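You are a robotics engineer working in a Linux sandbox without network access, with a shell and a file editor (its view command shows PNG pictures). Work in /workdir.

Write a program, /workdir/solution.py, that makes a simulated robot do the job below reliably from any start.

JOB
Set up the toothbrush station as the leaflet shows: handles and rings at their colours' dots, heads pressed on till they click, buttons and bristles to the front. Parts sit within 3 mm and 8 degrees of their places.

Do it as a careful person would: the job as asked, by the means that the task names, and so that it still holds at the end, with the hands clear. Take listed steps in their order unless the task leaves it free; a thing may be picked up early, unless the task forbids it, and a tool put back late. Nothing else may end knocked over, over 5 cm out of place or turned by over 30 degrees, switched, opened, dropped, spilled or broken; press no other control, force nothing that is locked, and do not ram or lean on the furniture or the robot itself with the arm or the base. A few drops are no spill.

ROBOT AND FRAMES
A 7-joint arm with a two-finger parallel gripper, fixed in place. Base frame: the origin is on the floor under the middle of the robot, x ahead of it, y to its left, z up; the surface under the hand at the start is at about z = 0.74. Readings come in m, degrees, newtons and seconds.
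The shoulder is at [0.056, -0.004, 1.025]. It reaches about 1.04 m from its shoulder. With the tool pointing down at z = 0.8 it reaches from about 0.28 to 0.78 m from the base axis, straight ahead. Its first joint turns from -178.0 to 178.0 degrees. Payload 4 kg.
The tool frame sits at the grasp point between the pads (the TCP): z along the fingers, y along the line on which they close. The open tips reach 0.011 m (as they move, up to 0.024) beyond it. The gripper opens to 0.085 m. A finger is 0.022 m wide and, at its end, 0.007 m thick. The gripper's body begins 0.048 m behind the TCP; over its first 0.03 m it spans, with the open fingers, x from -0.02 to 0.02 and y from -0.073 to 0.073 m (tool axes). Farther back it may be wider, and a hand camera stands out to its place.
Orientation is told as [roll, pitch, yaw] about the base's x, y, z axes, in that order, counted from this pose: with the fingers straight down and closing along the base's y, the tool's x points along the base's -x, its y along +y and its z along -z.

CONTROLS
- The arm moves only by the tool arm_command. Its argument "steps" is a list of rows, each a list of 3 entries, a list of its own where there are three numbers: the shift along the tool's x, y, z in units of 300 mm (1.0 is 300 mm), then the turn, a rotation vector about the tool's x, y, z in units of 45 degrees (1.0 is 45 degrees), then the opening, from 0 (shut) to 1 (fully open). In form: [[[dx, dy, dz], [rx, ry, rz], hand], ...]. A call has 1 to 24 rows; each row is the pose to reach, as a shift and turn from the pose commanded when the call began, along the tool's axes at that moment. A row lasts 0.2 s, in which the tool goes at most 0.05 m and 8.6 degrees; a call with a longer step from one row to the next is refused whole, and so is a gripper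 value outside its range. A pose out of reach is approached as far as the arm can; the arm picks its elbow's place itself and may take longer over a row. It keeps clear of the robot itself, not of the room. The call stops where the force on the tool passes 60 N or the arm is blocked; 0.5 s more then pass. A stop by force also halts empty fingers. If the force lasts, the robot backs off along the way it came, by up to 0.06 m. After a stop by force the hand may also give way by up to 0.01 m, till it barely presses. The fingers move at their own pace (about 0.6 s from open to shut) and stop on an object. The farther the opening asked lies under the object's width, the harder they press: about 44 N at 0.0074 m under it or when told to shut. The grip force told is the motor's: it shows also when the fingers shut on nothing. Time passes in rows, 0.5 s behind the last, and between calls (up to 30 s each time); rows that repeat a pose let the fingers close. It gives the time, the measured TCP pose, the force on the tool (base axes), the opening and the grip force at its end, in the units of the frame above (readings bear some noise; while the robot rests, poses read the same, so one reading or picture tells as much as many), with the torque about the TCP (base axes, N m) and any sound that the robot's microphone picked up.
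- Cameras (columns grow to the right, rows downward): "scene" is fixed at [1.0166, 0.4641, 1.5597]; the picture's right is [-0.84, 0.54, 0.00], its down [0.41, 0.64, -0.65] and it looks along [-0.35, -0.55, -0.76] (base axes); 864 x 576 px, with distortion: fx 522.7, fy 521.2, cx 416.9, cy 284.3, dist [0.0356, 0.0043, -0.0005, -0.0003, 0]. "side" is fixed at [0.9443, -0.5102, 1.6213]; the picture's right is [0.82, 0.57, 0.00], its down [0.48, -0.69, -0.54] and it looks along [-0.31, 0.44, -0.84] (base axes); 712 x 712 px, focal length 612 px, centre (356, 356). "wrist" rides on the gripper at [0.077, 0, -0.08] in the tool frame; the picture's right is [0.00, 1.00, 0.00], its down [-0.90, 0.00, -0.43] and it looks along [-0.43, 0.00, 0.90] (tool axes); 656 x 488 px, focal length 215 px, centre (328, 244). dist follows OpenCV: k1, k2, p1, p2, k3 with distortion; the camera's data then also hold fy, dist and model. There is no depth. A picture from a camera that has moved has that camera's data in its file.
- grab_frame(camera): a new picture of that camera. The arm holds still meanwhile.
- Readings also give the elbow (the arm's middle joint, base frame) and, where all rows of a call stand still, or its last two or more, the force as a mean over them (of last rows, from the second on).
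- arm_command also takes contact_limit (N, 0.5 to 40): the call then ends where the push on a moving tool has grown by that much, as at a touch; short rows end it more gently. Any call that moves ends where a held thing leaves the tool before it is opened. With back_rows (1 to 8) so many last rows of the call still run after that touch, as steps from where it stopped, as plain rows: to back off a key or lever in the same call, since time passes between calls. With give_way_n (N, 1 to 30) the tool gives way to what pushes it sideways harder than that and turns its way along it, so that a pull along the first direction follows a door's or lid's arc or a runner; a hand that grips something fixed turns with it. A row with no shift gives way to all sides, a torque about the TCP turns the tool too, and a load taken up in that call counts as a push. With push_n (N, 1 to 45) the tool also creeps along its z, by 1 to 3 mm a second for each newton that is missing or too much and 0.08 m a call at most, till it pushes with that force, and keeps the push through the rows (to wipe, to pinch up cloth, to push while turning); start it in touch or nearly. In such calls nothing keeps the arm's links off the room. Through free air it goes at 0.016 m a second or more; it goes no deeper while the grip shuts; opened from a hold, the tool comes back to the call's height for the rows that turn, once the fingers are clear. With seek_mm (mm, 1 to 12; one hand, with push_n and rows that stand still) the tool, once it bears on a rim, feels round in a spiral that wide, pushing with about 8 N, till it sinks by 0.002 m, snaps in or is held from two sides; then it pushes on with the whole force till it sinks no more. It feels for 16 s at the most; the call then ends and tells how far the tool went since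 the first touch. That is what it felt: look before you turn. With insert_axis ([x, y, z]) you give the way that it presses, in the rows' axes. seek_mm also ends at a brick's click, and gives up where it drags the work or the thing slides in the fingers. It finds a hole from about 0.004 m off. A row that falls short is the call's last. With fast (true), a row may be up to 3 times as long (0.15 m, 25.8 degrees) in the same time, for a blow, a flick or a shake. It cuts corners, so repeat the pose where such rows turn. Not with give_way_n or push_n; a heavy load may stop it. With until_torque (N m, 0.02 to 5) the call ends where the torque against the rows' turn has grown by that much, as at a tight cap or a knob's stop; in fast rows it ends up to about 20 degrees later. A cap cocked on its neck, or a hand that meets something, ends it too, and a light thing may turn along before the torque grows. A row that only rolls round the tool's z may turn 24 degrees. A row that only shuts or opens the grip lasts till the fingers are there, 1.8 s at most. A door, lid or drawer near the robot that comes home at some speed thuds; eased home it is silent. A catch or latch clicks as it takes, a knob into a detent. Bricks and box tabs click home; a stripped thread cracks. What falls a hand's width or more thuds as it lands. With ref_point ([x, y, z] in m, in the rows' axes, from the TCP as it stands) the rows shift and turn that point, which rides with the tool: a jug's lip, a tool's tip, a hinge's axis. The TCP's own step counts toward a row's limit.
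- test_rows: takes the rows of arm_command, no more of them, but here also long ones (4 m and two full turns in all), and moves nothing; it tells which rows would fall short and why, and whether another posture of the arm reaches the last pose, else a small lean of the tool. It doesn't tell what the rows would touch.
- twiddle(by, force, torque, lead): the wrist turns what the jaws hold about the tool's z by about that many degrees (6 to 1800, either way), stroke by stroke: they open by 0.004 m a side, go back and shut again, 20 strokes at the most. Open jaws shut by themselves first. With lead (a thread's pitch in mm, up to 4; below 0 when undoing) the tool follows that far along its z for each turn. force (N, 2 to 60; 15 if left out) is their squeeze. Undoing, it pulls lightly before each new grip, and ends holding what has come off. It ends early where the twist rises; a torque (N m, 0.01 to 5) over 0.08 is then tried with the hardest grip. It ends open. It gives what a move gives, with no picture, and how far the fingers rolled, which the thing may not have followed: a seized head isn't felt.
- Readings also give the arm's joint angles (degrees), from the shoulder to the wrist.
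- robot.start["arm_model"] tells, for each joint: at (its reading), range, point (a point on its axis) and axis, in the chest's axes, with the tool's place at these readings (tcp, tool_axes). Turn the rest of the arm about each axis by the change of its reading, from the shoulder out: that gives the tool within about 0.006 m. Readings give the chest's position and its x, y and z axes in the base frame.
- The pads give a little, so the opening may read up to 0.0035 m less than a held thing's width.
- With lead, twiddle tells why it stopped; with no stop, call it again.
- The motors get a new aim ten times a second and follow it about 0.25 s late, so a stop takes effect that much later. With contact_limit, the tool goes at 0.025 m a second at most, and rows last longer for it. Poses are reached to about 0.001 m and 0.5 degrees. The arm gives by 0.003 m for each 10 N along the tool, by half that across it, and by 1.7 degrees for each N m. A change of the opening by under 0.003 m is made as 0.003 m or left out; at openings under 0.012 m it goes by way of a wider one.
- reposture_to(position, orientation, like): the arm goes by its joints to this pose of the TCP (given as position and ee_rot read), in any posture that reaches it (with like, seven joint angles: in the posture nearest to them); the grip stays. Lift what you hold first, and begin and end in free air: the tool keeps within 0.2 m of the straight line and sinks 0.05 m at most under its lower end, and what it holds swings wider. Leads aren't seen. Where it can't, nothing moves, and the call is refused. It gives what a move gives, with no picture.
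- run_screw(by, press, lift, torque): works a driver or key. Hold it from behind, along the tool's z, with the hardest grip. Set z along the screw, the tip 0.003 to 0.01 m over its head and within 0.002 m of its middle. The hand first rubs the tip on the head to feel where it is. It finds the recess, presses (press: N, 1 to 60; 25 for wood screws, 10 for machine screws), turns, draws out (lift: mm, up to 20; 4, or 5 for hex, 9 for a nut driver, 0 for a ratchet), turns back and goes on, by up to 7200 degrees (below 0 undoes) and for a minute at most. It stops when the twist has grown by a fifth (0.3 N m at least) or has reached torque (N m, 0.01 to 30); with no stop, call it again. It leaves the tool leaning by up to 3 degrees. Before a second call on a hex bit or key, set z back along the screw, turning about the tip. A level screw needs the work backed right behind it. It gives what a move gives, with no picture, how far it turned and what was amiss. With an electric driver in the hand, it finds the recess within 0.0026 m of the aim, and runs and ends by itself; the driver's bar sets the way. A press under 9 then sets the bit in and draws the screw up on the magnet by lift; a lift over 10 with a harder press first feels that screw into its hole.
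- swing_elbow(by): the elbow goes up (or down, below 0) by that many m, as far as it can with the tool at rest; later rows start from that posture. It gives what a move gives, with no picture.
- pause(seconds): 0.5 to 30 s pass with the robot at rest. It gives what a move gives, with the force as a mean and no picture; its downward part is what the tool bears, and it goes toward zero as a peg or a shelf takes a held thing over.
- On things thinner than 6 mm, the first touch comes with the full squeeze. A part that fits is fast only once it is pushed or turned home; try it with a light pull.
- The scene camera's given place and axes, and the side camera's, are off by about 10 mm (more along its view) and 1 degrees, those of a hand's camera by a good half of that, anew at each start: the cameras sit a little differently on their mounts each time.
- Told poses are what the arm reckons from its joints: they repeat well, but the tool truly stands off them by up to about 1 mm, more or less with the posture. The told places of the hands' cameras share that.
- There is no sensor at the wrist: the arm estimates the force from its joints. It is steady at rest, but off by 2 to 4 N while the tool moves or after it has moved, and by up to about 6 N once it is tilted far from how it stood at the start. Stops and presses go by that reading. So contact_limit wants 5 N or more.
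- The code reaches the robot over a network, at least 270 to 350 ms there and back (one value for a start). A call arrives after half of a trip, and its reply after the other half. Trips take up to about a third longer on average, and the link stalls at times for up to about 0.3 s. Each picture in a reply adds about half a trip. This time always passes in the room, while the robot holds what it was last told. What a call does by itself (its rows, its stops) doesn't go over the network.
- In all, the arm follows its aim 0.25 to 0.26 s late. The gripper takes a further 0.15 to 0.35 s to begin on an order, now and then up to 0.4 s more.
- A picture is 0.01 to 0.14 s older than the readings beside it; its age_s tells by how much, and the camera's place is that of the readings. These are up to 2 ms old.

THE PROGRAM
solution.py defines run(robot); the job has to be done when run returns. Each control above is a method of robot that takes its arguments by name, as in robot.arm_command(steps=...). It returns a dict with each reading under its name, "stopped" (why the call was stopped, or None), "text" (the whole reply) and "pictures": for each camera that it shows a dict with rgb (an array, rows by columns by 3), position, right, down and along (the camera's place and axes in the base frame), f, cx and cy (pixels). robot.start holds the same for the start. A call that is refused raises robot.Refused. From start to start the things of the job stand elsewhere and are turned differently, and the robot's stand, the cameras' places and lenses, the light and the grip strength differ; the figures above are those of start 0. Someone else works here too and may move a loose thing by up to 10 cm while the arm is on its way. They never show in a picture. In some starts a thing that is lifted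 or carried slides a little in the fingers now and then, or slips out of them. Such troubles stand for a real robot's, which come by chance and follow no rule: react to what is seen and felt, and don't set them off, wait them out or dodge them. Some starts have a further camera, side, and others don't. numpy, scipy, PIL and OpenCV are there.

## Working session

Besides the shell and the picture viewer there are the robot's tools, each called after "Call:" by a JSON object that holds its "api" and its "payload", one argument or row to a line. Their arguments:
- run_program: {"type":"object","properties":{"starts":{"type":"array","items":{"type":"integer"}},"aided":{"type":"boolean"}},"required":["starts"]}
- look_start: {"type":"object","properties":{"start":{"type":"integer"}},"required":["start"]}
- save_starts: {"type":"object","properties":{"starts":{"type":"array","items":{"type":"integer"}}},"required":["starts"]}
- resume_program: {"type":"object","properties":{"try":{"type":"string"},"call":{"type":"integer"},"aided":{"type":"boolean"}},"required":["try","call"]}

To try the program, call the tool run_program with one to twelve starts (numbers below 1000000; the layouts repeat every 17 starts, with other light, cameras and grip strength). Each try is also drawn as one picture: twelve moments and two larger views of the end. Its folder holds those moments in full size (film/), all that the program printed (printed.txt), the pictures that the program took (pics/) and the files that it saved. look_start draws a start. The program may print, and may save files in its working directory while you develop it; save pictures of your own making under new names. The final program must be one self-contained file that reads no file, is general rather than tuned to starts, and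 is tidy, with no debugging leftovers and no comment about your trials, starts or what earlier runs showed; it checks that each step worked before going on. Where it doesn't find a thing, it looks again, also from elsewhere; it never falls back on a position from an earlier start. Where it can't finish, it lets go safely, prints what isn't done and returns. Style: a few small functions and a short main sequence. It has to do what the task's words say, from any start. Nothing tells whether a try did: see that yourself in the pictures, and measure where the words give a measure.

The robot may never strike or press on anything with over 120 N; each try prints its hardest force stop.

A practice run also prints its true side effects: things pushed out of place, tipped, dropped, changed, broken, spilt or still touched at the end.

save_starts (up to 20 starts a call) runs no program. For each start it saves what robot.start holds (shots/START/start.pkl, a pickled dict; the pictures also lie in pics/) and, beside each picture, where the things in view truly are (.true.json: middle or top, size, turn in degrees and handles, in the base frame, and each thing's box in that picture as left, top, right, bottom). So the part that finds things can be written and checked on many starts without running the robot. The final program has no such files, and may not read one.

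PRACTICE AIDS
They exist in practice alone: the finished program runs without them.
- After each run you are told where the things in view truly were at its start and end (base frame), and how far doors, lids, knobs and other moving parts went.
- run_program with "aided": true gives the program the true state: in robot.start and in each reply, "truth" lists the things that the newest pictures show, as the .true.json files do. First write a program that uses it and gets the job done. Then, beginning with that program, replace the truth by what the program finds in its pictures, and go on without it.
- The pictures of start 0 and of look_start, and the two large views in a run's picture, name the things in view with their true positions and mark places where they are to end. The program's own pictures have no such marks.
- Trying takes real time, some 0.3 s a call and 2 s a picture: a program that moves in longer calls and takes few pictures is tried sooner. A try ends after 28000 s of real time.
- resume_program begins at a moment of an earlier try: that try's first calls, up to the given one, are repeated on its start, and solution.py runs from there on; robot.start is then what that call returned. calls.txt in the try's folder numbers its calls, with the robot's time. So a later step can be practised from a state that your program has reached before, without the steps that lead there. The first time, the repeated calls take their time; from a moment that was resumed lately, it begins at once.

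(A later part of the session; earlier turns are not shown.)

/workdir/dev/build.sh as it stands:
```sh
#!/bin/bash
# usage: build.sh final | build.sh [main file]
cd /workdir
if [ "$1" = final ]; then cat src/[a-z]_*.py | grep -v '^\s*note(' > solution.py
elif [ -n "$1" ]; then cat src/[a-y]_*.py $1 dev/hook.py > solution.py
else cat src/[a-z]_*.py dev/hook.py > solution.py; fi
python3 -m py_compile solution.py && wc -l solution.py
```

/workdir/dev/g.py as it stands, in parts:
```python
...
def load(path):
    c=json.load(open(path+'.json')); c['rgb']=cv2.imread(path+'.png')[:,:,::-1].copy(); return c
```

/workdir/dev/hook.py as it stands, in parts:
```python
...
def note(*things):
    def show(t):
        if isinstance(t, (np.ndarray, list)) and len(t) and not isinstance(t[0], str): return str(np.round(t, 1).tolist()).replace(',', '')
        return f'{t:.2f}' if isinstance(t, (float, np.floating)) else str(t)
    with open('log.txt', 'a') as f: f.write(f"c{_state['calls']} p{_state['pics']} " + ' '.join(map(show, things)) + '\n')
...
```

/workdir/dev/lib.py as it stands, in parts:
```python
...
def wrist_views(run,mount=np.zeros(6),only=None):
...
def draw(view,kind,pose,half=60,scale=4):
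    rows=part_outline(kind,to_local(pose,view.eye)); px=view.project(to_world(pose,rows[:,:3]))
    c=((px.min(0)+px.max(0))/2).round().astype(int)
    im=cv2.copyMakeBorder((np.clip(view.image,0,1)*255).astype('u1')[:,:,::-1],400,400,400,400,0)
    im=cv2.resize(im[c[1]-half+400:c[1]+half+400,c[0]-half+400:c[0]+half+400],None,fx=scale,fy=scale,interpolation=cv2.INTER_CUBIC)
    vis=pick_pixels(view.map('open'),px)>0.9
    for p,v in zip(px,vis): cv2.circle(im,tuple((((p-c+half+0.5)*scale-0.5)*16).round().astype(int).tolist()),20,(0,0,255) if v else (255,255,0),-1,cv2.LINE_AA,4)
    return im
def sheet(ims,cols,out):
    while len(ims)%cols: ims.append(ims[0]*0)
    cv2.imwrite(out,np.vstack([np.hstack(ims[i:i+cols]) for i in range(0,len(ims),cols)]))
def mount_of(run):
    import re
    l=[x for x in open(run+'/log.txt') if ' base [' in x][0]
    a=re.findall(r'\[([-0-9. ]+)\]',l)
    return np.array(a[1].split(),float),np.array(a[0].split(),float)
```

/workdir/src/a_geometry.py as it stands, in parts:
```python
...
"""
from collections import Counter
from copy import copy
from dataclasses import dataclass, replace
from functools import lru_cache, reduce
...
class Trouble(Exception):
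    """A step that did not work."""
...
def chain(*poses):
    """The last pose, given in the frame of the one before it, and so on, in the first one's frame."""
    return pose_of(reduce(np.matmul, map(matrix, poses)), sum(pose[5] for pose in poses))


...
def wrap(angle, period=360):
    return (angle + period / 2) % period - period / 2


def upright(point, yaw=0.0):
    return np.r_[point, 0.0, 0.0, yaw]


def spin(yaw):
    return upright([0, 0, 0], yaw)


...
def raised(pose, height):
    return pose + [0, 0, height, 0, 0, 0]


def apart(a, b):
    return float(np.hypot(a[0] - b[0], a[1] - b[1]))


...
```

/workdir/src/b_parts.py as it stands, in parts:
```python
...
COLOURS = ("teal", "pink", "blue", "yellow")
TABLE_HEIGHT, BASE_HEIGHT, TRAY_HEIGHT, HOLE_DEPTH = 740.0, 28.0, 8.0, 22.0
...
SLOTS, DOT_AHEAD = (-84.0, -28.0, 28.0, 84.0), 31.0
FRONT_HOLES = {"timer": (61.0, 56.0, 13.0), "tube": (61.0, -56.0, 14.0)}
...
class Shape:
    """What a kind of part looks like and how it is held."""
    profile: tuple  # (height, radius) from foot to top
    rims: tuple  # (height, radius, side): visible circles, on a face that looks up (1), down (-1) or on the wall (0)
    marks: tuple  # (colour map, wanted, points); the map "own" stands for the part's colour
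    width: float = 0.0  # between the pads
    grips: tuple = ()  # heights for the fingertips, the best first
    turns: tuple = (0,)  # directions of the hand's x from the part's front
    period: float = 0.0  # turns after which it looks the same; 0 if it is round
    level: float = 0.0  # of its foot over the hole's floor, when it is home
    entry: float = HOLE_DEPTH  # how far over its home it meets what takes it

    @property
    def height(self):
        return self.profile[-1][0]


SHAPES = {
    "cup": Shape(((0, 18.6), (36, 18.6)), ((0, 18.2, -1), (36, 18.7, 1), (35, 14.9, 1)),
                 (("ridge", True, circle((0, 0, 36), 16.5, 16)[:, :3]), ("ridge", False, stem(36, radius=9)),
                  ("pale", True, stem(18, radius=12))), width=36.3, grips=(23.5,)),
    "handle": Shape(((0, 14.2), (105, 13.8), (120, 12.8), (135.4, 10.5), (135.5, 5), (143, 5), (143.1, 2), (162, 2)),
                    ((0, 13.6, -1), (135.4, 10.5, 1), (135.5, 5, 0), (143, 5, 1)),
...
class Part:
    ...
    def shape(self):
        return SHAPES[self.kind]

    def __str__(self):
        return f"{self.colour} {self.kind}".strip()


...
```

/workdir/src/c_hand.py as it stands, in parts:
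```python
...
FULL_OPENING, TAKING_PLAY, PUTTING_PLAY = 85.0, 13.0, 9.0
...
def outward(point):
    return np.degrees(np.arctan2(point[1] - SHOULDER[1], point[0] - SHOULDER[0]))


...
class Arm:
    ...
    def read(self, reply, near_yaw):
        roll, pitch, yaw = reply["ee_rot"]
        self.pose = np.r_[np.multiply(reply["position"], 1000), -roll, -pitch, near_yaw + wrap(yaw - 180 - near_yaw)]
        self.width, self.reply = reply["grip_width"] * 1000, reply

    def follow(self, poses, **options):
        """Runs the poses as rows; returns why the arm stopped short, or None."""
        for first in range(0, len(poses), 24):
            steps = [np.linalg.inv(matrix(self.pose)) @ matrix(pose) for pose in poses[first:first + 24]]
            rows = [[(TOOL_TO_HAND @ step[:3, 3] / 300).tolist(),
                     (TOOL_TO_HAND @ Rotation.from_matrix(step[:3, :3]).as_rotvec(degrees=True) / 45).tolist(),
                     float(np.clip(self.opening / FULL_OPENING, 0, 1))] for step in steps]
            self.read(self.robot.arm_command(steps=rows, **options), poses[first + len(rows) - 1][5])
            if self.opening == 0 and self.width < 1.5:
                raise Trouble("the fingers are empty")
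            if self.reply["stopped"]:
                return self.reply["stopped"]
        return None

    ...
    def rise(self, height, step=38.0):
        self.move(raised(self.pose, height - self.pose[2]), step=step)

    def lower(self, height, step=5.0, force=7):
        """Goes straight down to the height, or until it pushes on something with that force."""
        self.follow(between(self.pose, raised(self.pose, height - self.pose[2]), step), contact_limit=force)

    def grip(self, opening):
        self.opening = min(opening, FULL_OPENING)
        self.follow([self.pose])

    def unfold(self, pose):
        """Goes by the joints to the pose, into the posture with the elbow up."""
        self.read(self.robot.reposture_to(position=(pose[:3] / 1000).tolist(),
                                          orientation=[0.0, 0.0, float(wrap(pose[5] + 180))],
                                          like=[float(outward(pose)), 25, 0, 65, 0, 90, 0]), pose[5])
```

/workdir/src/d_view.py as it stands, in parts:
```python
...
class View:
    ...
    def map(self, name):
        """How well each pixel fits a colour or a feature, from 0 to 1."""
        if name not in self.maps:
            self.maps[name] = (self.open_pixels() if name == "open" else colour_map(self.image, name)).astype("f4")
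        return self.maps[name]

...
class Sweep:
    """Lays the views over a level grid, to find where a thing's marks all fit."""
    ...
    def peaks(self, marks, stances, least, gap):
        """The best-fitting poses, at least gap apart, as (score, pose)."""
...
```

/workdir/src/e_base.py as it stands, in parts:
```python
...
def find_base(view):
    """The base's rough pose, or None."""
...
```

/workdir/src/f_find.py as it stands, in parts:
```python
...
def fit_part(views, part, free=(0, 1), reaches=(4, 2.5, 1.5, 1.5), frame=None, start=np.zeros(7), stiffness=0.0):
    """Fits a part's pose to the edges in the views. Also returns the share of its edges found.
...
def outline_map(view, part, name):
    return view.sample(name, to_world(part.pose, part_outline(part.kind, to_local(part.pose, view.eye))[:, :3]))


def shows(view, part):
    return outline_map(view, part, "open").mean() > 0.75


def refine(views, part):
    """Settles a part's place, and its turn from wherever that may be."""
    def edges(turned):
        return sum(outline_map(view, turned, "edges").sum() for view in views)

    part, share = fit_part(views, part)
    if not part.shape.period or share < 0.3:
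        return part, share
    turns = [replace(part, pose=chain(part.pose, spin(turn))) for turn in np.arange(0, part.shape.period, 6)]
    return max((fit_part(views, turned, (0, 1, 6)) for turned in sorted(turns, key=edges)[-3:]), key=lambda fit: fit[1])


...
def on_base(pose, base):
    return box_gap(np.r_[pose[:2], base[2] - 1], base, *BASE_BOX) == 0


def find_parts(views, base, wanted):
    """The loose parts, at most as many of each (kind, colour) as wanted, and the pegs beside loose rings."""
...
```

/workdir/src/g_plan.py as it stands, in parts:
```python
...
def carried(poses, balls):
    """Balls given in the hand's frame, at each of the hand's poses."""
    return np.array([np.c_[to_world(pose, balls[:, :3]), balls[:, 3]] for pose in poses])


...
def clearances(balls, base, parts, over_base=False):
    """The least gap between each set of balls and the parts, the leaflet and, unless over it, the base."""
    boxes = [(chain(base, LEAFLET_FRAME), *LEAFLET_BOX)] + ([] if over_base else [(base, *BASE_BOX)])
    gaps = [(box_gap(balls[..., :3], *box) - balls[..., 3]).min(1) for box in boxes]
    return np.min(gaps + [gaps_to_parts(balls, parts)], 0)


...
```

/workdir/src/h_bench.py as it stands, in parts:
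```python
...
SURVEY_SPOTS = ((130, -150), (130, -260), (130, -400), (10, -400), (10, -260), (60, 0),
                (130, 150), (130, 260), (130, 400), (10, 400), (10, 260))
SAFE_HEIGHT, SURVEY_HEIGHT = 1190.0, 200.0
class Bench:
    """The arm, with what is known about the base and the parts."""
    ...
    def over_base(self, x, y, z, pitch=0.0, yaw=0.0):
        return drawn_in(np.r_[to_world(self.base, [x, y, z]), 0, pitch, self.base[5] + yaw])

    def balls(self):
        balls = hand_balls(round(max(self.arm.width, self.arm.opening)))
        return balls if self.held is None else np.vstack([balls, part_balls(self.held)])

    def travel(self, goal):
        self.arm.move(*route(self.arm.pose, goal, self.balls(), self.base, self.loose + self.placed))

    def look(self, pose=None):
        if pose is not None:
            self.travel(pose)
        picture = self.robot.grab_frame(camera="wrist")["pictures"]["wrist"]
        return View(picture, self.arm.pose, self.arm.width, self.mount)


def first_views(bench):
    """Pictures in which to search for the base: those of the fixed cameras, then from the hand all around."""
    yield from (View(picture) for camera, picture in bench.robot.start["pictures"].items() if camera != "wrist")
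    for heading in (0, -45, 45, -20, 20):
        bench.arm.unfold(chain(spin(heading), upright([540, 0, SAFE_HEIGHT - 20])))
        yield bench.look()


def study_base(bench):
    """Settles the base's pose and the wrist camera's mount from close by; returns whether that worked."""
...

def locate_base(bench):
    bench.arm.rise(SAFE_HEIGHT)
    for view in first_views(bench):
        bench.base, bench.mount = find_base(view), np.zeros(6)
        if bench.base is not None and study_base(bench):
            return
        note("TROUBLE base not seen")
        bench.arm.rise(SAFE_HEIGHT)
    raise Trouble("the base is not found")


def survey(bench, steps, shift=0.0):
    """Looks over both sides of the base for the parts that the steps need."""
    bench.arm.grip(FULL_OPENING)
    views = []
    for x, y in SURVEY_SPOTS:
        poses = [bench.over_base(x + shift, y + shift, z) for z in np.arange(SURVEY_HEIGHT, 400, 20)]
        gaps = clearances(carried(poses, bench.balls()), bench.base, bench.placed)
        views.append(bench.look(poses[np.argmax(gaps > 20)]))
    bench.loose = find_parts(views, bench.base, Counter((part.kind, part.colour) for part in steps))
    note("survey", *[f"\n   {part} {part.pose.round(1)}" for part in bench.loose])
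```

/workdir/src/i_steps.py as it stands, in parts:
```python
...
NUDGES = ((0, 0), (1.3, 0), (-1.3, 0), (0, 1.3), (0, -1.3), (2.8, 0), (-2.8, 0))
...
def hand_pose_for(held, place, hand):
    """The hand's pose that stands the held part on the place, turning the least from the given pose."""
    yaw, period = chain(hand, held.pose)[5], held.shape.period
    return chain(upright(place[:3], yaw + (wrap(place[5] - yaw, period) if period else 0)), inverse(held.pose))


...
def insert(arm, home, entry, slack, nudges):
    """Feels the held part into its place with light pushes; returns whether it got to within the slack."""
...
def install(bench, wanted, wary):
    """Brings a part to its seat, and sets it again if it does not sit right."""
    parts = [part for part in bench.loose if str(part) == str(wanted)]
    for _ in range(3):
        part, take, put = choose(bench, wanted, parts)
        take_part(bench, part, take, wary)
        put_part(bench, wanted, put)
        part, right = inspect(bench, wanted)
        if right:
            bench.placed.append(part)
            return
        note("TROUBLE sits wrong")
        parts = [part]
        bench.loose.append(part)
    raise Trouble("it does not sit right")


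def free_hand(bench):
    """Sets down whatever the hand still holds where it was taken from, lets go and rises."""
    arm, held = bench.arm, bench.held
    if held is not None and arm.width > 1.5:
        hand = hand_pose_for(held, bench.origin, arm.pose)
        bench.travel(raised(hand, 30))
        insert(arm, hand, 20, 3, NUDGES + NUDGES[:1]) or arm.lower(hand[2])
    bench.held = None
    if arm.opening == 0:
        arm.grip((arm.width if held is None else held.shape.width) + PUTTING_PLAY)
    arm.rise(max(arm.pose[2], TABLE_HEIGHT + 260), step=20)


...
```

```bash
cd /workdir && cat dev/lib.py dev/rep.py dev/pic.py dev/t_find.py; grep -v "push\|check\|held\|seat\|gripped\|take\|plan" runs/012_start8/log.txt | head -80; ls runs | tail -20; df -h /workdir | tail -1
```

```text
import glob,sys,os,pickle,json
exec(compile(''.join(open(f).read() for f in sorted(glob.glob('/workdir/src/[a-y]_*.py'))),'SRC','exec'))
def truth(s):
    seen={}
    for f in glob.glob(f'/workdir/shots/{s%17}/pics/*.true.json'):
        for t in json.load(open(f))['things']: seen[(t['name'],tuple(t['centre']))]=t
    return list(seen.values())
def calls(run):
    log=pickle.load(open(f'{run}/log.pkl','rb'))
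    pics={c:sorted(glob.glob(f'{run}/pics/*_{c}.png')) for c in ('scene','side','wrist')}
    n={c:0 for c in pics}
    for name,kw,rep in log:
        for c,p in (rep.get('pictures') or {}).items():
            if n[c]<len(pics[c]): p['file']=pics[c][n[c]]
            n[c]+=1
    return log
def rgb(p):
    p=dict(p); p['rgb']=cv2.imread(p['file'])[:,:,::-1].copy(); return p
def wrist_views(run,mount=np.zeros(6),only=None):
    out=[];last=None
    for name,kw,rep in calls(run):
        if 'position' in rep: last=rep
        if name=='grab_frame' and 'wrist' in rep['pictures']:
            if only is not None and len(out) not in only: out.append(None); continue
            r,p,y=last['ee_rot']; hand=np.r_[np.multiply(last['position'],1000),-r,-p,wrap(y-180)]
            out.append(View(rgb(rep['pictures']['wrist']),hand,last['grip_width']*1000,mount))
    return out
np.set_printoptions(suppress=True,linewidth=200)
def calibrated(run,n=8,only=None):
    views=wrist_views(run,only=only)
    base=find_base(views[0])
    base,share=fit_base(views[:n],base,(0,1,2,3,4,5,6,7,8,11),(12,12,8,5,3,2,1.5,1.5)); mount=views[0].mount
    for v in views:
        if v: v.set_mount(mount)
    return views,mount,base,share
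KIND={'drip cup':'cup','brush handle':'handle','marker ring':'ring','brush head':'head','sand timer':'timer','toothpaste tube':'tube'}
def true_parts(s):
    out=[]
    for t in truth(s):
        k=[v for n,v in KIND.items() if n in t['name']][0]; c=t['name'].split()[0]
        p=upright([t['centre'][0]*1000,t['centre'][1]*1000,t['foot_top_z'][0]*1000],t['yaw']-90)
        if k=='head': p[:3]=to_world(p,[-2,0,0])
        out.append(Part(k,c if c in COLOURS else '',p))
    return out
def draw(view,kind,pose,half=60,scale=4):
    rows=part_outline(kind,to_local(pose,view.eye)); px=view.project(to_world(pose,rows[:,:3]))
    c=((px.min(0)+px.max(0))/2).round().astype(int)
    im=cv2.copyMakeBorder((np.clip(view.image,0,1)*255).astype('u1')[:,:,::-1],400,400,400,400,0)
    im=cv2.resize(im[c[1]-half+400:c[1]+half+400,c[0]-half+400:c[0]+half+400],None,fx=scale,fy=scale,interpolation=cv2.INTER_CUBIC)
    vis=pick_pixels(view.map('open'),px)>0.9
    for p,v in zip(px,vis): cv2.circle(im,tuple((((p-c+half+0.5)*scale-0.5)*16).round().astype(int).tolist()),20,(0,0,255) if v else (255,255,0),-1,cv2.LINE_AA,4)
    return im
def sheet(ims,cols,out):
    while len(ims)%cols: ims.append(ims[0]*0)
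    cv2.imwrite(out,np.vstack([np.hstack(ims[i:i+cols]) for i in range(0,len(ims),cols)]))
def mount_of(run):
    import re
    l=[x for x in open(run+'/log.txt') if ' base [' in x][0]
    a=re.findall(r'\[([-0-9. ]+)\]',l)
    return np.array(a[1].split(),float),np.array(a[0].split(),float)
import re,sys,glob
# compact report: only what is unusual
for run in sys.argv[1:]:
  for d in sorted(glob.glob(f'/workdir/runs/{run}*'),key=lambda x:int(x.split('start')[-1])):
    L=[l.rstrip() for l in open(d+'/log.txt')]; out=[]; cur=''; pushes=[]; press=[]; checks=[]
    def flush():
        if len(pushes)>1: out.append(f'{cur} pushes '+' '.join(pushes))
        pushes.clear()
    for l in L:
        m=re.match(r'c(\d+) p(\d+) +(\w+) ?(.*)',l)
        if not m:
            if 'Error' in l or 'Trouble:' in l: out.append(l[:150])
            continue
        c,p,k,r=m.groups(); arr=[[float(x) for x in a.split()] for a in re.findall(r'\[([-0-9. ]+)\]',r)]
        if k=='plan':
            flush(); cur=re.match(r'[a-z ]+',r).group(0).strip()
        elif k=='take':
            sh=float(r.split()[-1])
            if sh<0.7 or max(map(abs,arr[0][:2]))>1.5 or abs(arr[0][5])>5: out.append(f'p{p} take {r}')
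        elif k=='near':
            low=[x for x in r.split() if float(x.split(':')[1])<0.4 and 'peg' not in x]
            if low: out.append(f'p{p} near {low}')
        elif k=='held':
            sh=float(r.split(']')[2].split()[0])
            if sh<0.6 or max(map(abs,arr[0]))>1.9 or max(map(abs,arr[1]))>2.5: out.append(f'c{c} p{p} {cur} held {arr[0]} {arr[1]} {sh}')
        elif k=='seat':
            if float(r.split()[-1])<0.55 or max(map(abs,arr[0]))>2: out.append(f'p{p} {cur} seat {r}')
        elif k=='push': pushes.append(r.split(')')[0].replace(' ','')[1:]+':'+str(arr[0][2]))
        elif k=='press': press.append(r.split()[0]+':'+str(arr[0][2])+r.split()[-1][:1])
        elif k=='check':
            sh=float(r.split()[-1]); checks.append(sh)
            if sh<0.48 or max(map(abs,arr[0][:2]))>2 or abs(arr[0][5])>4: out.append(f'p{p} {cur} check {r}')
        elif k in('TROUBLE','HEARD','STOPPED','RECOVER') and 'snap' not in r: out.append(f'c{c} p{p} {k} {r[:110]}')
    flush()
    print('==',d.split('/')[-1],len(checks),'checks; press',' '.join(press)); [print('  ',o[:200]) for o in out]
import sys,glob,cv2,numpy as np
# pic.py cols crop scale run:idx ...   (idx = p number in log.txt)
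cols,crop,sc=int(sys.argv[1]),sys.argv[2],float(sys.argv[3]); ims=[]
for a in sys.argv[4:]:
    r,ids=a.split(':'); fs=[f for f in sorted(glob.glob(f'/workdir/runs/{r}/pics/*.png'),key=lambda f:int(f.split('/')[-1].split('_')[0])) if '/000_' not in f]
    for i in ids.split(','):
        im=cv2.imread(fs[int(i)-1] if int(i)>0 else fs[int(i)])
        if crop!='-':
            c=list(map(int,crop.split(','))); im=im[c[1]:c[3],c[0]:c[2]]
        else: im=cv2.resize(im,(656,488))
        im=cv2.resize(im,None,fx=sc,fy=sc,interpolation=cv2.INTER_CUBIC if sc>1 else cv2.INTER_AREA)
        cv2.putText(im,r[-7:]+' p'+i,(3,14),0,0.45,(0,0,255),1); ims.append(im)
while len(ims)%cols: ims.append(ims[0]*0)
cv2.imwrite('/workdir/v/a.png',np.vstack([np.hstack(ims[i:i+cols]) for i in range(0,len(ims),cols)]))
from lib import *
import time
ALL=Counter({('cup',''):4,('head',''):4,('timer',''):1,('tube',''):1,**{(k,c):1 for k in('handle','ring') for c in COLOURS}})
for run in sys.argv[1:]:
    s=int(run.split('start')[1]); views,mount,base,share=calibrated(run,only=range(19)); t=time.time()
    found=find_parts(views[5:6]+views[8:19],base,ALL); T=true_parts(s)
    pickle.dump((base,[(p.kind,p.colour,p.pose) for p in found]),open(f'layout{s%17}.pkl','wb'))
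    hs=[q for q in T if q.kind=='head']; hs.sort(key=lambda q:to_local(base,q.pose[:3])[1])
    T+=[Part('head','',hs[1].pose+(hs[1].pose-hs[0].pose)*k) for k in (1,2)]
    T+=[p for p in [Part('peg','',chain(q.pose,upright([80,0,0]))) for q in T if q.kind=='head'] if 10<min(apart(p.pose,r.pose) for r in T if r.kind=='ring')<34]
    hit=set(); false=[]
    for p in found:
        m=[q for q in T if q.kind==p.kind and q.colour==p.colour and apart(q.pose,p.pose)<4 and abs(q.pose[2]-p.pose[2])<3 and (not p.shape.period or abs(wrap(q.pose[5]-p.pose[5],p.shape.period))<5)]
        if m: hit.add(m[0])
        else: false.append((str(p),p.pose.round().tolist()))
    print(run,round(time.time()-t,1),len(found),'missed',[(str(q),q.pose.round().tolist()) for q in T if q not in hit],'false',false)
c25 p9 base [593.1 -30.2 767.8 0.0 0.0 0.0] [-7.4 -1.7 -3.3 0.1 0.2 0.2] 0.99 ['teal', 'pink', 'blue', 'yellow']
c52 p20 survey 
   cup [ 724.8 -213.4  747.8    0.     0.     0. ] 
   cup [ 609.7 -338.3  747.8    0.     0.     0. ] 
   cup [ 644.7 -396.3  747.8    0.     0.     0. ] 
   cup [ 725.7 -340.3  747.8    0.     0.     0. ] 
   teal handle [ 559.8 -283.   747.8    0.     0.   358.7] 
   pink handle [ 559.5 -411.3  747.8    0.     0.    -0.4] 
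   blue handle [ 559.9 -219.2  747.8    0.     0.    -0.4] 
   yellow handle [ 559.6 -347.1  747.8    0.     0.    -0.8] 
   teal ring [696.6 203.3 747.8   0.    0.    0. ] 
   pink ring [715.8 347.2 747.8   0.    0.    0. ] 
   blue ring [716.9 155.1 747.8   0.    0.    0. ] 
   yellow ring [701.1 279.9 747.8   0.    0.    0. ] 
   head [636.9 154.9 747.8   0.    0.  357.2] 
   head [636.3 283.  747.8   0.    0.  360. ] 
   head [636.  346.9 747.8   0.    0.  360.4] 
   timer [531.9 325.6 747.8   0.    0.    0. ] 
   tube [583.8 353.6 747.8   0.    0.   78.7] 
   peg [716.6 219.4 747.8   0.    0.    0. ] 
   peg [716.5 283.1 747.8   0.    0.    0. ]
c412 p71     HEARD snap
c412 p71   press 20 [596.6 -115.5 965.9 0.1 -0.3 -0.4] [-0.8 -0.1 2.0] snap
c436 p75     HEARD snap
c436 p75   press 20 [595.6 -59.0 965.5 -0.0 -0.6 0.0] [-0.1 -1.3 1.7] snap
c467 p79     HEARD snap
c467 p79   press 20 [597.6 -2.0 965.9 -0.3 -4.5 -0.1] [0.3 -0.8 2.1] snap
c470 p80 TROUBLE head it is not found
c500 p91 survey 
   timer [531.7 325.5 747.8   0.    0.    0. ] 
   tube [583.6 353.5 747.8   0.    0.   78.7]
c500 p91 TROUBLE head it is not found
c528 p102 survey 
   head [636.6 218.8 747.8   0.    0.  359. ] 
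   timer [532.  325.4 747.8   0.    0.    0. ] 
   tube [583.8 353.4 747.8   0.    0.   78.8]
c548 p105     HEARD snap
c548 p105   press 20 [595.6 54.5 966.6 0.6 -0.4 0.0] [-0.5 0.5 2.2] snap
008_start31
008_start33
009_start0
010_start0
010_start1
010_start2
010_start3
011_start12
011_start4
011_start5
011_start6
011_start7
011_start9
012_start10
012_start11
012_start13
012_start14
012_start15
012_start16
012_start8
/dev/vda        252G  2.6G   79G   4% /
```

```bash
cd /workdir/dev && cat > t_miss.py <<'E'
from lib import *
run='/workdir/runs/012_start8'
mount,base=mount_of(run)
for idx in (range(9,20),range(80,91)):
    views=[v for v in wrist_views(run,mount,only=idx) if v]
    sweep=Sweep(views,base,(-180,320),(-600,600))
    kind='head'
    marks=SHAPES[kind].marks
    levels=(-BASE_HEIGHT,TRAY_HEIGHT-BASE_HEIGHT)
    stances=[upright([0,0,l],t) for l in levels for t in range(0,360,45)]
    tops=[t for t in sweep.peaks(marks,stances,0.02,12) if not on_base(t[1],base)][:10]
    ims=[]
    for s,p in tops:
        shown=[v for v in views if shows(v,Part(kind,'',p))]
        near=sorted(shown,key=lambda v:apart(v.eye,p))[:4]
        if near:
            fits=[refine(near,Part(kind,'',np.r_[p[:2],base[2]+l,p[3:]])) for l in levels]
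            print(round(s,2),p.round(),[(f[0].pose.round(1).tolist(),round(f[1],2)) for f in fits])
            if apart(p,[636,219])<12:
                ims+=[draw(v,kind,fits[1][0].pose,45,3) for v in near]+[draw(v,kind,upright([636.6,218.8,747.8]),45,3) for v in near]
    if ims: sheet(ims,4,f'/workdir/v/m{idx[0]}.png')
E
python3 t_miss.py
```

```text
0.92 [639. 152. 748.   0.   0.  45.] [([635.8, 153.2, 739.8, 0.0, 0.0, 358.4], np.float64(0.53)), ([636.9, 155.0, 747.8, 0.0, 0.0, 357.3], np.float64(0.83))]
0.83 [637. 280. 748.   0.   0.  45.] [([634.9, 284.2, 739.8, 0.0, 0.0, 365.6], np.float64(0.52)), ([636.3, 283.0, 747.8, 0.0, 0.0, 360.0], np.float64(0.85))]
0.66 [637. 352. 748.   0.   0. 315.] [([634.8, 350.3, 739.8, 0.0, 0.0, 362.1], np.float64(0.53)), ([635.9, 347.0, 747.8, 0.0, 0.0, 360.2], np.float64(0.86))]
0.53 [639. 224. 748.   0.   0. 315.] [([639.1, 221.5, 739.8, 0.0, 0.0, 613.3], np.float64(0.4)), ([639.1, 224.5, 747.8, 0.0, 0.0, 317.1], np.float64(0.43))]
0.31 [ 545. -182.  740.    0.    0.  225.] [([540.3, -179.4, 739.8, 0.0, 0.0, 225.0], np.float64(0.3)), ([540.5, -180.1, 747.8, 0.0, 0.0, 312.9], np.float64(0.28))]
0.29 [ 461. -102.  740.    0.    0.  135.] [([456.5, -97.6, 739.8, 0.0, 0.0, 441.0], np.float64(0.41)), ([458.5, -104.6, 747.8, 0.0, 0.0, 417.9], np.float64(0.42))]
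0.28 [449. -88. 740.   0.   0. 315.] [([447.4, -88.3, 739.8, 0.0, 0.0, 310.7], np.float64(0.43)), ([450.2, -87.1, 747.8, 0.0, 0.0, 618.8], np.float64(0.4))]
0.23 [ 529. -158.  748.    0.    0.  225.] [([525.2, -155.4, 739.8, 0.0, 0.0, 225.0], np.float64(0.18)), ([528.4, -159.0, 747.8, 0.0, 0.0, 225.0], np.float64(0.16))]
0.21 [ 547. -228.  748.    0.    0.   45.] [([546.6, -226.1, 739.8, 0.0, 0.0, 45.0], np.float64(0.24)), ([544.2, -226.8, 747.8, 0.0, 0.0, 45.0], np.float64(0.24))]
0.2 [ 505. -208.  740.    0.    0.   45.] [([501.8, -207.7, 739.8, 0.0, 0.0, 192.9], np.float64(0.31)), ([500.3, -207.5, 747.8, 0.0, 0.0, 202.5], np.float64(0.35))]
0.49 [639. 224. 748.   0.   0. 315.] [([638.6, 221.1, 739.8, 0.0, 0.0, 614.3], np.float64(0.44)), ([638.2, 223.6, 747.8, 0.0, 0.0, 323.3], np.float64(0.45))]
0.42 [425.  40. 748.   0.   0. 180.] [([428.3, 40.2, 739.8, 0.0, 0.0, 379.2], np.float64(0.38)), ([426.3, 40.8, 747.8, 0.0, 0.0, 543.3], np.float64(0.36))]
0.4 [415.  30. 748.   0.   0.  90.] [([418.1, 29.1, 739.8, 0.0, 0.0, 90.0], np.float64(0.3)), ([413.8, 29.9, 747.8, 0.0, 0.0, 90.0], np.float64(0.27))]
0.33 [ 421. -102.  748.    0.    0.  135.] [([419.1, -99.0, 739.8, 0.0, 0.0, 459.9], np.float64(0.44)), ([421.1, -100.7, 747.8, 0.0, 0.0, 124.2], np.float64(0.4))]
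0.29 [415. -90. 748.   0.   0. 270.] [([416.7, -90.4, 739.8, 0.0, 0.0, 571.7], np.float64(0.34)), ([414.0, -91.6, 747.8, 0.0, 0.0, 270.0], np.float64(0.28))]
0.12 [551.  16. 740.   0.   0. 315.] [([549.0, 13.8, 739.8, 0.0, 0.0, 315.0], np.float64(0.18)), ([550.6, 15.0, 747.8, 0.0, 0.0, 315.0], np.float64(0.21))]
0.12 [543.  30. 740.   0.   0. 270.] [([542.4, 29.3, 739.8, 0.0, 0.0, 270.0], np.float64(0.18)), ([542.6, 27.3, 747.8, 0.0, 0.0, 270.0], np.float64(0.23))]
0.11 [ 451. -104.  740.    0.    0.   45.] [([452.0, -104.8, 739.8, 0.0, 0.0, 273.3], np.float64(0.4)), ([453.4, -104.4, 747.8, 0.0, 0.0, 45.0], np.float64(0.26))]
0.11 [541. -10. 740.   0.   0.  45.] [([539.5, -13.1, 739.8, 0.0, 0.0, 45.0], np.float64(0.24)), ([539.5, -12.3, 747.8, 0.0, 0.0, 45.0], np.float64(0.27))]
0.11 [441.  14. 748.   0.   0. 315.] [([438.1, 12.1, 739.8, 0.0, 0.0, 669.6], np.float64(0.34)), ([442.2, 14.8, 747.8, 0.0, 0.0, 636.9], np.float64(0.43))]
```

```bash
cd /workdir && cp -r src src_012 && python3 - <<'E'
import pickle,glob,re
s=pickle.load(open('shots/0/start.pkl','rb'))
print([ (j['range']) for j in s['arm_model']['joints']] if isinstance(s['arm_model'],dict) and 'joints' in s['arm_model'] else s['arm_model'])
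w=[]
for f in glob.glob('runs/01[12]*/log.txt'):
    L=open(f).read().split('\n')
    for a,b in zip(L,L[1:]):
        if 'take tube' in a: w.append(b.split()[3:5])
print(w)
E
grep -h -A1 "take tube" runs/01[12]*/log.txt | head -4; python3 dev/rep.py 011 012 | grep -c held; python3 dev/rep.py 011 012 | grep "==\|held" | cut -c1-130
```

```text
{'at': [-44.47, 15.97, 1.46, 91.64, -0.44, 72.38, -134.01], 'range': [[-175.0, 175.0], [-126.0, 126.0], [-175.0, 175.0], [2.0, 145.0], [-175.0, 175.0], [-117.0, 117.0], [-175.0, 175.0]], 'point': [[0.06, 0.0, -0.1284], [0.0562, -0.0038, 0.0], [0.0931, -0.0489, 0.2023], [0.139, -0.085, 0.4045], [0.2815, -0.2235, 0.3414], [0.3518, -0.296, 0.3094], [0.352, -0.2959, 0.1419]], 'axis': [[0.0, 0.0, 1.0], [0.7005, 0.7137, 0.0], [-0.1963, 0.1927, -0.9614], [0.7178, 0.6962, -0.007], [-0.6621, 0.6857, 0.3024], [0.7194, 0.6946, 0.0003], [-0.0003, 0.0, 1.0]], 'slides': [False, False, False, False, False, False, False], 'tcp': [0.352, -0.2959, -0.0001], 'tool_axes': [[-1.0, 0.0003, -0.0003], [0.0003, 1.0, 0.0], [0.0003, 0.0, -1.0]]}
[['4.50', '36.90'], ['4.00', '27.10'], ['4.40', '30.10'], ['tube:0.90'], ['tube:0.83', 'peg:0.87'], ['4.90', '22.70'], ['tube:0.88', 'peg:0.85'], ['4.30', '29.60'], ['tube:0.88'], ['4.60', '38.00'], ['4.80', '20.10'], ['tube:0.84', 'peg:1.00'], ['tube:0.84', 'peg:1.00']]
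c520 p88 take tube [0.1 0.4 0.0 0.0 0.0 0.9] 0.86
c520 p88   near tube:0.84 peg:1.00
--
c593 p90 take tube [0.6 0.1 0.0 0.0 0.0 -0.3] 0.88
24
== 011_start4 18 checks; press 18:-4.41 25:-4.02 18:-1.71 12:-2.08
   c205 p42 pink handle held [2.2, -1.0, -0.1] [-0.3, -1.2, -0.1] 0.84
   c257 p50 yellow handle held [1.6, -2.0, 0.1] [-0.4, -0.8, -0.1] 0.83
   c316 p52 yellow handle held [-6.8, 3.6, -0.9] [1.9, 3.6, 0.2] 0.84
   c458 p72 head held [-2.6, 0.7, -3.4] [0.6, 4.1, 0.0] 0.75
   c485 p76 head held [-1.6, 0.1, -2.7] [0.1, 4.4, -0.0] 0.69
== 011_start5 18 checks; press 18:-5.21 12:-1.46 18:-4.31 12:-1.17
== 011_start6 18 checks; press 18:-1.71 18:-1.61 18:-2.11 18:-1.81
   c197 p42 pink handle held [-3.4, 0.5, -0.4] [0.5, 1.0, 2.1] 0.8
   c528 p90 tube held [3.8, -3.7, -0.6] [-1.9, -1.5, 0.1] 0.93
== 011_start7 18 checks; press 12:-1.81 18:-2.31 12:-1.51 12:-1.11
   c154 p34 cup held [-1.3, 0.8, 3.2] [-0.1, -0.4, -0.0] 0.8
== 011_start9 18 checks; press 18:-2.31 18:-2.41 18:-1.81 18:-2.11
   c172 p38 teal handle held [2.3, -0.2, 0.1] [-0.1, -1.1, 0.7] 0.79
   c202 p42 pink handle held [2.2, -1.4, -2.5] [0.3, -0.8, 1.3] 0.8
   c262 p50 yellow handle held [2.5, -2.3, -0.0] [-0.6, -1.4, 0.7] 0.87
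   c420 p74 head held [-0.6, 2.8, -0.6] [2.6, -0.7, -0.0] 0.78
   c482 p82 head held [0.1, -3.7, -0.9] [-3.7, -0.6, -1.0] 0.7
   c537 p90 tube held [2.2, -1.4, -0.3] [-1.0, -1.1, 0.0] 0.84
== 011_start12 18 checks; press 18:-1.21 18:-2.31 12:-2.17 18:-1.91
   c166 p38 teal handle held [-0.3, 0.5, -1.0] [-0.2, -0.1, -3.4] 0.89
   c248 p50 yellow handle held [0.3, 0.9, -3.7] [1.4, -0.0, -0.8] 0.62
   c417 p74 head held [0.3, 5.2, 0.0] [4.0, -0.8, 0.0] 0.69
   c481 p82 head held [-0.1, 3.9, -1.0] [3.4, -0.3, 0.3] 0.78
   c532 p90 tube held [-2.9, 1.7, -0.3] [0.8, 1.5, 0.0] 0.87
== 012_start8 18 checks; press 20:965.9s 20:965.5s 20:965.9s 20:966.6s
   c599 p113 tube held [2.4, -4.0, -0.7] [-2.0, -0.8, 0.0] 0.81
== 012_start10 18 checks; press 20:964.2s 20:965.4s 20:964.3s 20:966.2s
== 012_start11 18 checks; press 20:964.7s 20:965.1s 20:964.7s 20:965.3s
   c451 p89 head held [-0.9, 4.9, -0.7] [4.0, 0.0, -0.1] 0.74
   c568 p105 tube held [2.8, -4.6, -0.2] [-2.2, -1.4, 0.1] 0.86
== 012_start13 18 checks; press 20:965.3s 20:966.0s 20:965.1s 20:965.4s
== 012_start14 18 checks; press 20:966.4s 20:966.5s 20:965.6s 20:967.3s
== 012_start15 18 checks; press 20:965.7s 20:964.2s 20:965.8s 20:965.6s
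   c229 p47 blue handle held [0.5, -0.3, 0.2] [0.1, -0.4, 3.7] 0.84
== 012_start16 18 checks; press 20:951.5s 20:952.0s 20:952.6s 20:953.5s
   c527 p91 tube held [2.0, -1.1, -0.3] [-0.4, -0.7, 0.0] 0.88
```

```bash
cd /workdir && python3 - <<'E'
import re
def sub(f,a,b):
    s=open(f).read(); assert s.count(a)==1,(f,a,s.count(a)); open(f,'w').write(s.replace(a,b))
sub('src/a_geometry.py','from collections import Counter\n','from collections import Counter\nfrom contextlib import suppress\n')
sub('src/f_find.py','''    part, share = fit_part(views, part)
    if not part.shape.period or share < 0.3:
        return part, share
    turns = [replace(part, pose=chain(part.pose, spin(turn))) for turn in np.arange(0, part.shape.period, 6)]
    return max((fit_part(views, turned, (0, 1, 6)) for turned in sorted(turns, key=edges)[-3:]), key=lambda fit: fit[1])
''','''    def best_fit(poses, free):
        return max((fit_part(views, replace(part, pose=pose), free) for pose in poses), key=lambda fit: fit[1])

    fitted, share = fit_part(views, part)
    if 0.3 < share < 0.6:
        fitted, share = best_fit([fitted.pose] + [chain(part.pose, spin(turn), upright([5, 0, 0]), spin(-turn))
                                                  for turn in range(0, 360, 60)], (0, 1))
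    if not part.shape.period or share < 0.3:
        return fitted, share
    turns = [chain(fitted.pose, spin(turn)) for turn in np.arange(0, part.shape.period, 6)]
    return best_fit(sorted(turns, key=edges)[-3:], (0, 1, 6))
''')
sub('src/f_find.py','''    def edges(turned):
        return sum(outline_map(view, turned, "edges").sum() for view in views)
''','''    def edges(pose):
        return sum(outline_map(view, replace(part, pose=pose), "edges").sum() for view in views)
''')
E
cd dev && time python3 t_miss.py | cut -c1-170 | grep -n "^0.[5-9]\|^0.49"; cat > t_all.py <<'E'
from lib import *
import time
ALL=Counter({('cup',''):4,('head',''):4,('timer',''):1,('tube',''):1,**{(k,c):1 for k in('handle','ring') for c in COLOURS}})
for run in sys.argv[1:]:
    mount,base=mount_of(run); t=time.time()
    views=[v for v in wrist_views(run,mount,only=range(9,20)) if v]
    found=find_parts(views,base,ALL)
    print(run[-11:],round(time.time()-t,1),len(found),'missing',dict(ALL-Counter((p.kind,p.colour) for p in found)),'pegs',sum(p.kind=='peg' for p in found),flush=True)
E
python3 t_all.py /workdir/runs/012_*
```

```text
1:0.92 [639. 152. 748.   0.   0.  45.] [([635.8, 153.2, 739.8, 0.0, 0.0, 358.3], np.float64(0.53)), ([636.9, 155.0, 747.8, 0.0, 0.0, 357.3], np.float64(0.83))]
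2:0.83 [637. 280. 748.   0.   0.  45.] [([634.9, 284.2, 739.8, 0.0, 0.0, 365.9], np.float64(0.51)), ([636.3, 283.0, 747.8, 0.0, 0.0, 360.0], np.float64(0.85))]
3:0.66 [637. 352. 748.   0.   0. 315.] [([634.8, 350.2, 739.8, 0.0, 0.0, 362.0], np.float64(0.53)), ([635.9, 347.0, 747.8, 0.0, 0.0, 360.4], np.float64(0.86))]
4:0.53 [639. 224. 748.   0.   0. 315.] [([635.3, 219.2, 739.8, 0.0, 0.0, 353.5], np.float64(0.5)), ([636.6, 219.0, 747.8, 0.0, 0.0, 358.6], np.float64(0.84))]
11:0.49 [639. 224. 748.   0.   0. 315.] [([635.3, 219.2, 739.8, 0.0, 0.0, 352.6], np.float64(0.56)), ([636.5, 219.0, 747.8, 0.0, 0.0, 358.9], np.float64(0.84))]
012_start10 29.0 18 missing {} pegs 0
012_start11 30.2 20 missing {} pegs 2
012_start13 30.8 21 missing {} pegs 3
012_start14 26.6 19 missing {} pegs 1
012_start15 26.1 19 missing {} pegs 1
012_start16 30.5 20 missing {} pegs 2
/012_start8 28.8 21 missing {} pegs 3
real	0m20.428s
user	0m20.517s
sys	0m0.369s
```

```bash
cd /workdir && python3 - <<'E'
def sub(f,a,b):
    s=open(f).read(); assert s.count(a)==1,(f,a,s.count(a)); open(f,'w').write(s.replace(a,b))
s=open('src/h_bench.py').read()
i=s.index('def locate_base'); 
s=s[:i]+'''def locate_base(bench):
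    bench.arm.rise(SAFE_HEIGHT)
    for view in first_views(bench):
        bench.base, bench.mount = find_base(view), np.zeros(6)
        with suppress(Trouble):
            if bench.base is not None and study_base(bench):
                return
        note("TROUBLE base not seen")
        bench.arm.rise(SAFE_HEIGHT)
    raise Trouble("the base is not found")


def survey_pose(bench, x, y):
    """The lowest pose over a spot from which to look without coming near what is already set up."""
    poses = [bench.over_base(x, y, z) for z in np.arange(SURVEY_HEIGHT, 400, 20)]
    return poses[np.argmax(clearances(carried(poses, bench.balls()), bench.base, bench.placed) > 20)]


def survey(bench, steps):
    """Looks over both sides of the base for the steps' parts; while one is missing, again from elsewhere."""
    wanted = Counter(part.name for part in steps)
    bench.arm.grip(FULL_OPENING)
    for shift in (0, 30, -30):
        views = [bench.look(survey_pose(bench, x + shift, y + shift)) for x, y in SURVEY_SPOTS]
        bench.loose = find_parts(views, bench.base, wanted)
        note("survey", *[f"\\n   {part} {part.pose.round(1)}" for part in bench.loose])
        if not wanted - Counter(part.name for part in bench.loose):
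            return
        note("TROUBLE missing", wanted - Counter(part.name for part in bench.loose))


'''
open('src/h_bench.py','w').write(s)
sub('src/b_parts.py','''    def __str__(self):
        return f"{self.colour} {self.kind}".strip()
''','''    @property
    def name(self):
        return self.kind, self.colour

    def __str__(self):
        return f"{self.colour} {self.kind}".strip()
''')
sub('src/i_steps.py','if str(part) == str(wanted)]','if part.name == wanted.name]')
sub('src/c_hand.py','''    def follow(self, poses, **options):''','''    def command(self, control, near_yaw, **arguments):
        try:
            self.read(control(**arguments), near_yaw)
        except self.robot.Refused as refusal:
            raise Trouble(f"the robot refuses ({refusal})") from refusal

    def is_empty(self):
        """Whether the fingers have shut on nothing."""
        return self.opening == 0 and self.width < 1.5

    def follow(self, poses, **options):''')
sub('src/c_hand.py','''            self.read(self.robot.arm_command(steps=rows, **options), poses[first + len(rows) - 1][5])
            if self.opening == 0 and self.width < 1.5:
''','''            self.command(self.robot.arm_command, poses[first + len(rows) - 1][5], steps=rows, **options)
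            if self.is_empty():
''')
sub('src/c_hand.py','''        self.read(self.robot.reposture_to(position=(pose[:3] / 1000).tolist(),
                                          orientation=[0.0, 0.0, float(wrap(pose[5] + 180))],
                                          like=[float(outward(pose)), 25, 0, 65, 0, 90, 0]), pose[5])
''','''        self.command(self.robot.reposture_to, pose[5], position=(pose[:3] / 1000).tolist(),
                     orientation=[0.0, 0.0, float(wrap(pose[5] + 180))],
                     like=[float(outward(pose)), 25, 0, 65, 0, 90, 0])
''')
sub('src/c_hand.py','''    def unfold(self, pose):''','''    def settle(self):
        self.command(self.robot.pause, self.pose[5], seconds=1.0)

    def unfold(self, pose):''')
s=open('src/i_steps.py').read()
i=s.index('def free_hand')
s=s[:i]+'''def set_down(bench):
    """Stands the held part where it was taken from or, failing that, on whatever is below it."""
    hand = hand_pose_for(bench.held, bench.origin, bench.arm.pose)
    with suppress(Trouble):
        bench.travel(raised(hand, 30))
        if insert(bench.arm, hand, 20, 3, NUDGES + NUDGES[:1]):
            return
    with suppress(Trouble):
        bench.arm.lower(hand[2] - 10)


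def free_hand(bench):
    """Sets down whatever the hand still holds, lets go and rises."""
    arm = bench.arm
    arm.settle()
    if bench.held is not None and not arm.is_empty():
        set_down(bench)
    bench.held = None
    if arm.opening == 0:
        arm.grip(arm.width + PUTTING_PLAY)
    arm.rise(max(arm.pose[2], TABLE_HEIGHT + 260), step=20)


'''
open('src/i_steps.py','w').write(s)
open('src/z_main.py','w').write('''# ---------------------------------------------------------------- the job

def leaflet_steps(bench):
    """The parts on their seats, in the leaflet's order."""
    spots = [(kind, colour if kind in ("handle", "ring") else "", 0, y)
             for kind in ("cup", "handle", "ring", "head") for y, colour in zip(SLOTS, bench.colours)]
    spots += [(kind, "", x, y) for kind, (x, y, _) in FRONT_HOLES.items()]
    seats = [chain(bench.base, upright([x, y, SHAPES[kind].level - HOLE_DEPTH])) for kind, _, x, y in spots]
    return [Part(kind, colour, seat, seat) for (kind, colour, _, _), seat in zip(spots, seats)]


def carry_out(bench, steps):
    """Does the first of the steps; after a mishap, looks everything over again and starts it anew."""
    for attempt in range(5):
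        try:
            return install(bench, steps[0], wary=attempt == 0)
        except Trouble as trouble:
            print(f"Setback with the {steps[0]}: {trouble}.")
            note("TROUBLE", steps[0], trouble)
            free_hand(bench)
            survey(bench, steps)
    raise Trouble(f"the {steps[0]} could not be put in place")


def run(robot):
    bench, steps = Bench(robot), []
    try:
        locate_base(bench)
        steps = leaflet_steps(bench)
        survey(bench, steps)
        while steps:
            carry_out(bench, steps)
            steps.pop(0)
        print("The toothbrush station is set up.")
    except Trouble as trouble:
        print(f"Stopping, as {trouble}. Not in place: {', '.join(map(str, steps)) or 'all parts'}.")
    with suppress(Trouble):
        free_hand(bench)
        bench.arm.rise(SAFE_HEIGHT)
''')
E
dev/build.sh
```

```text
1199 solution.py
```

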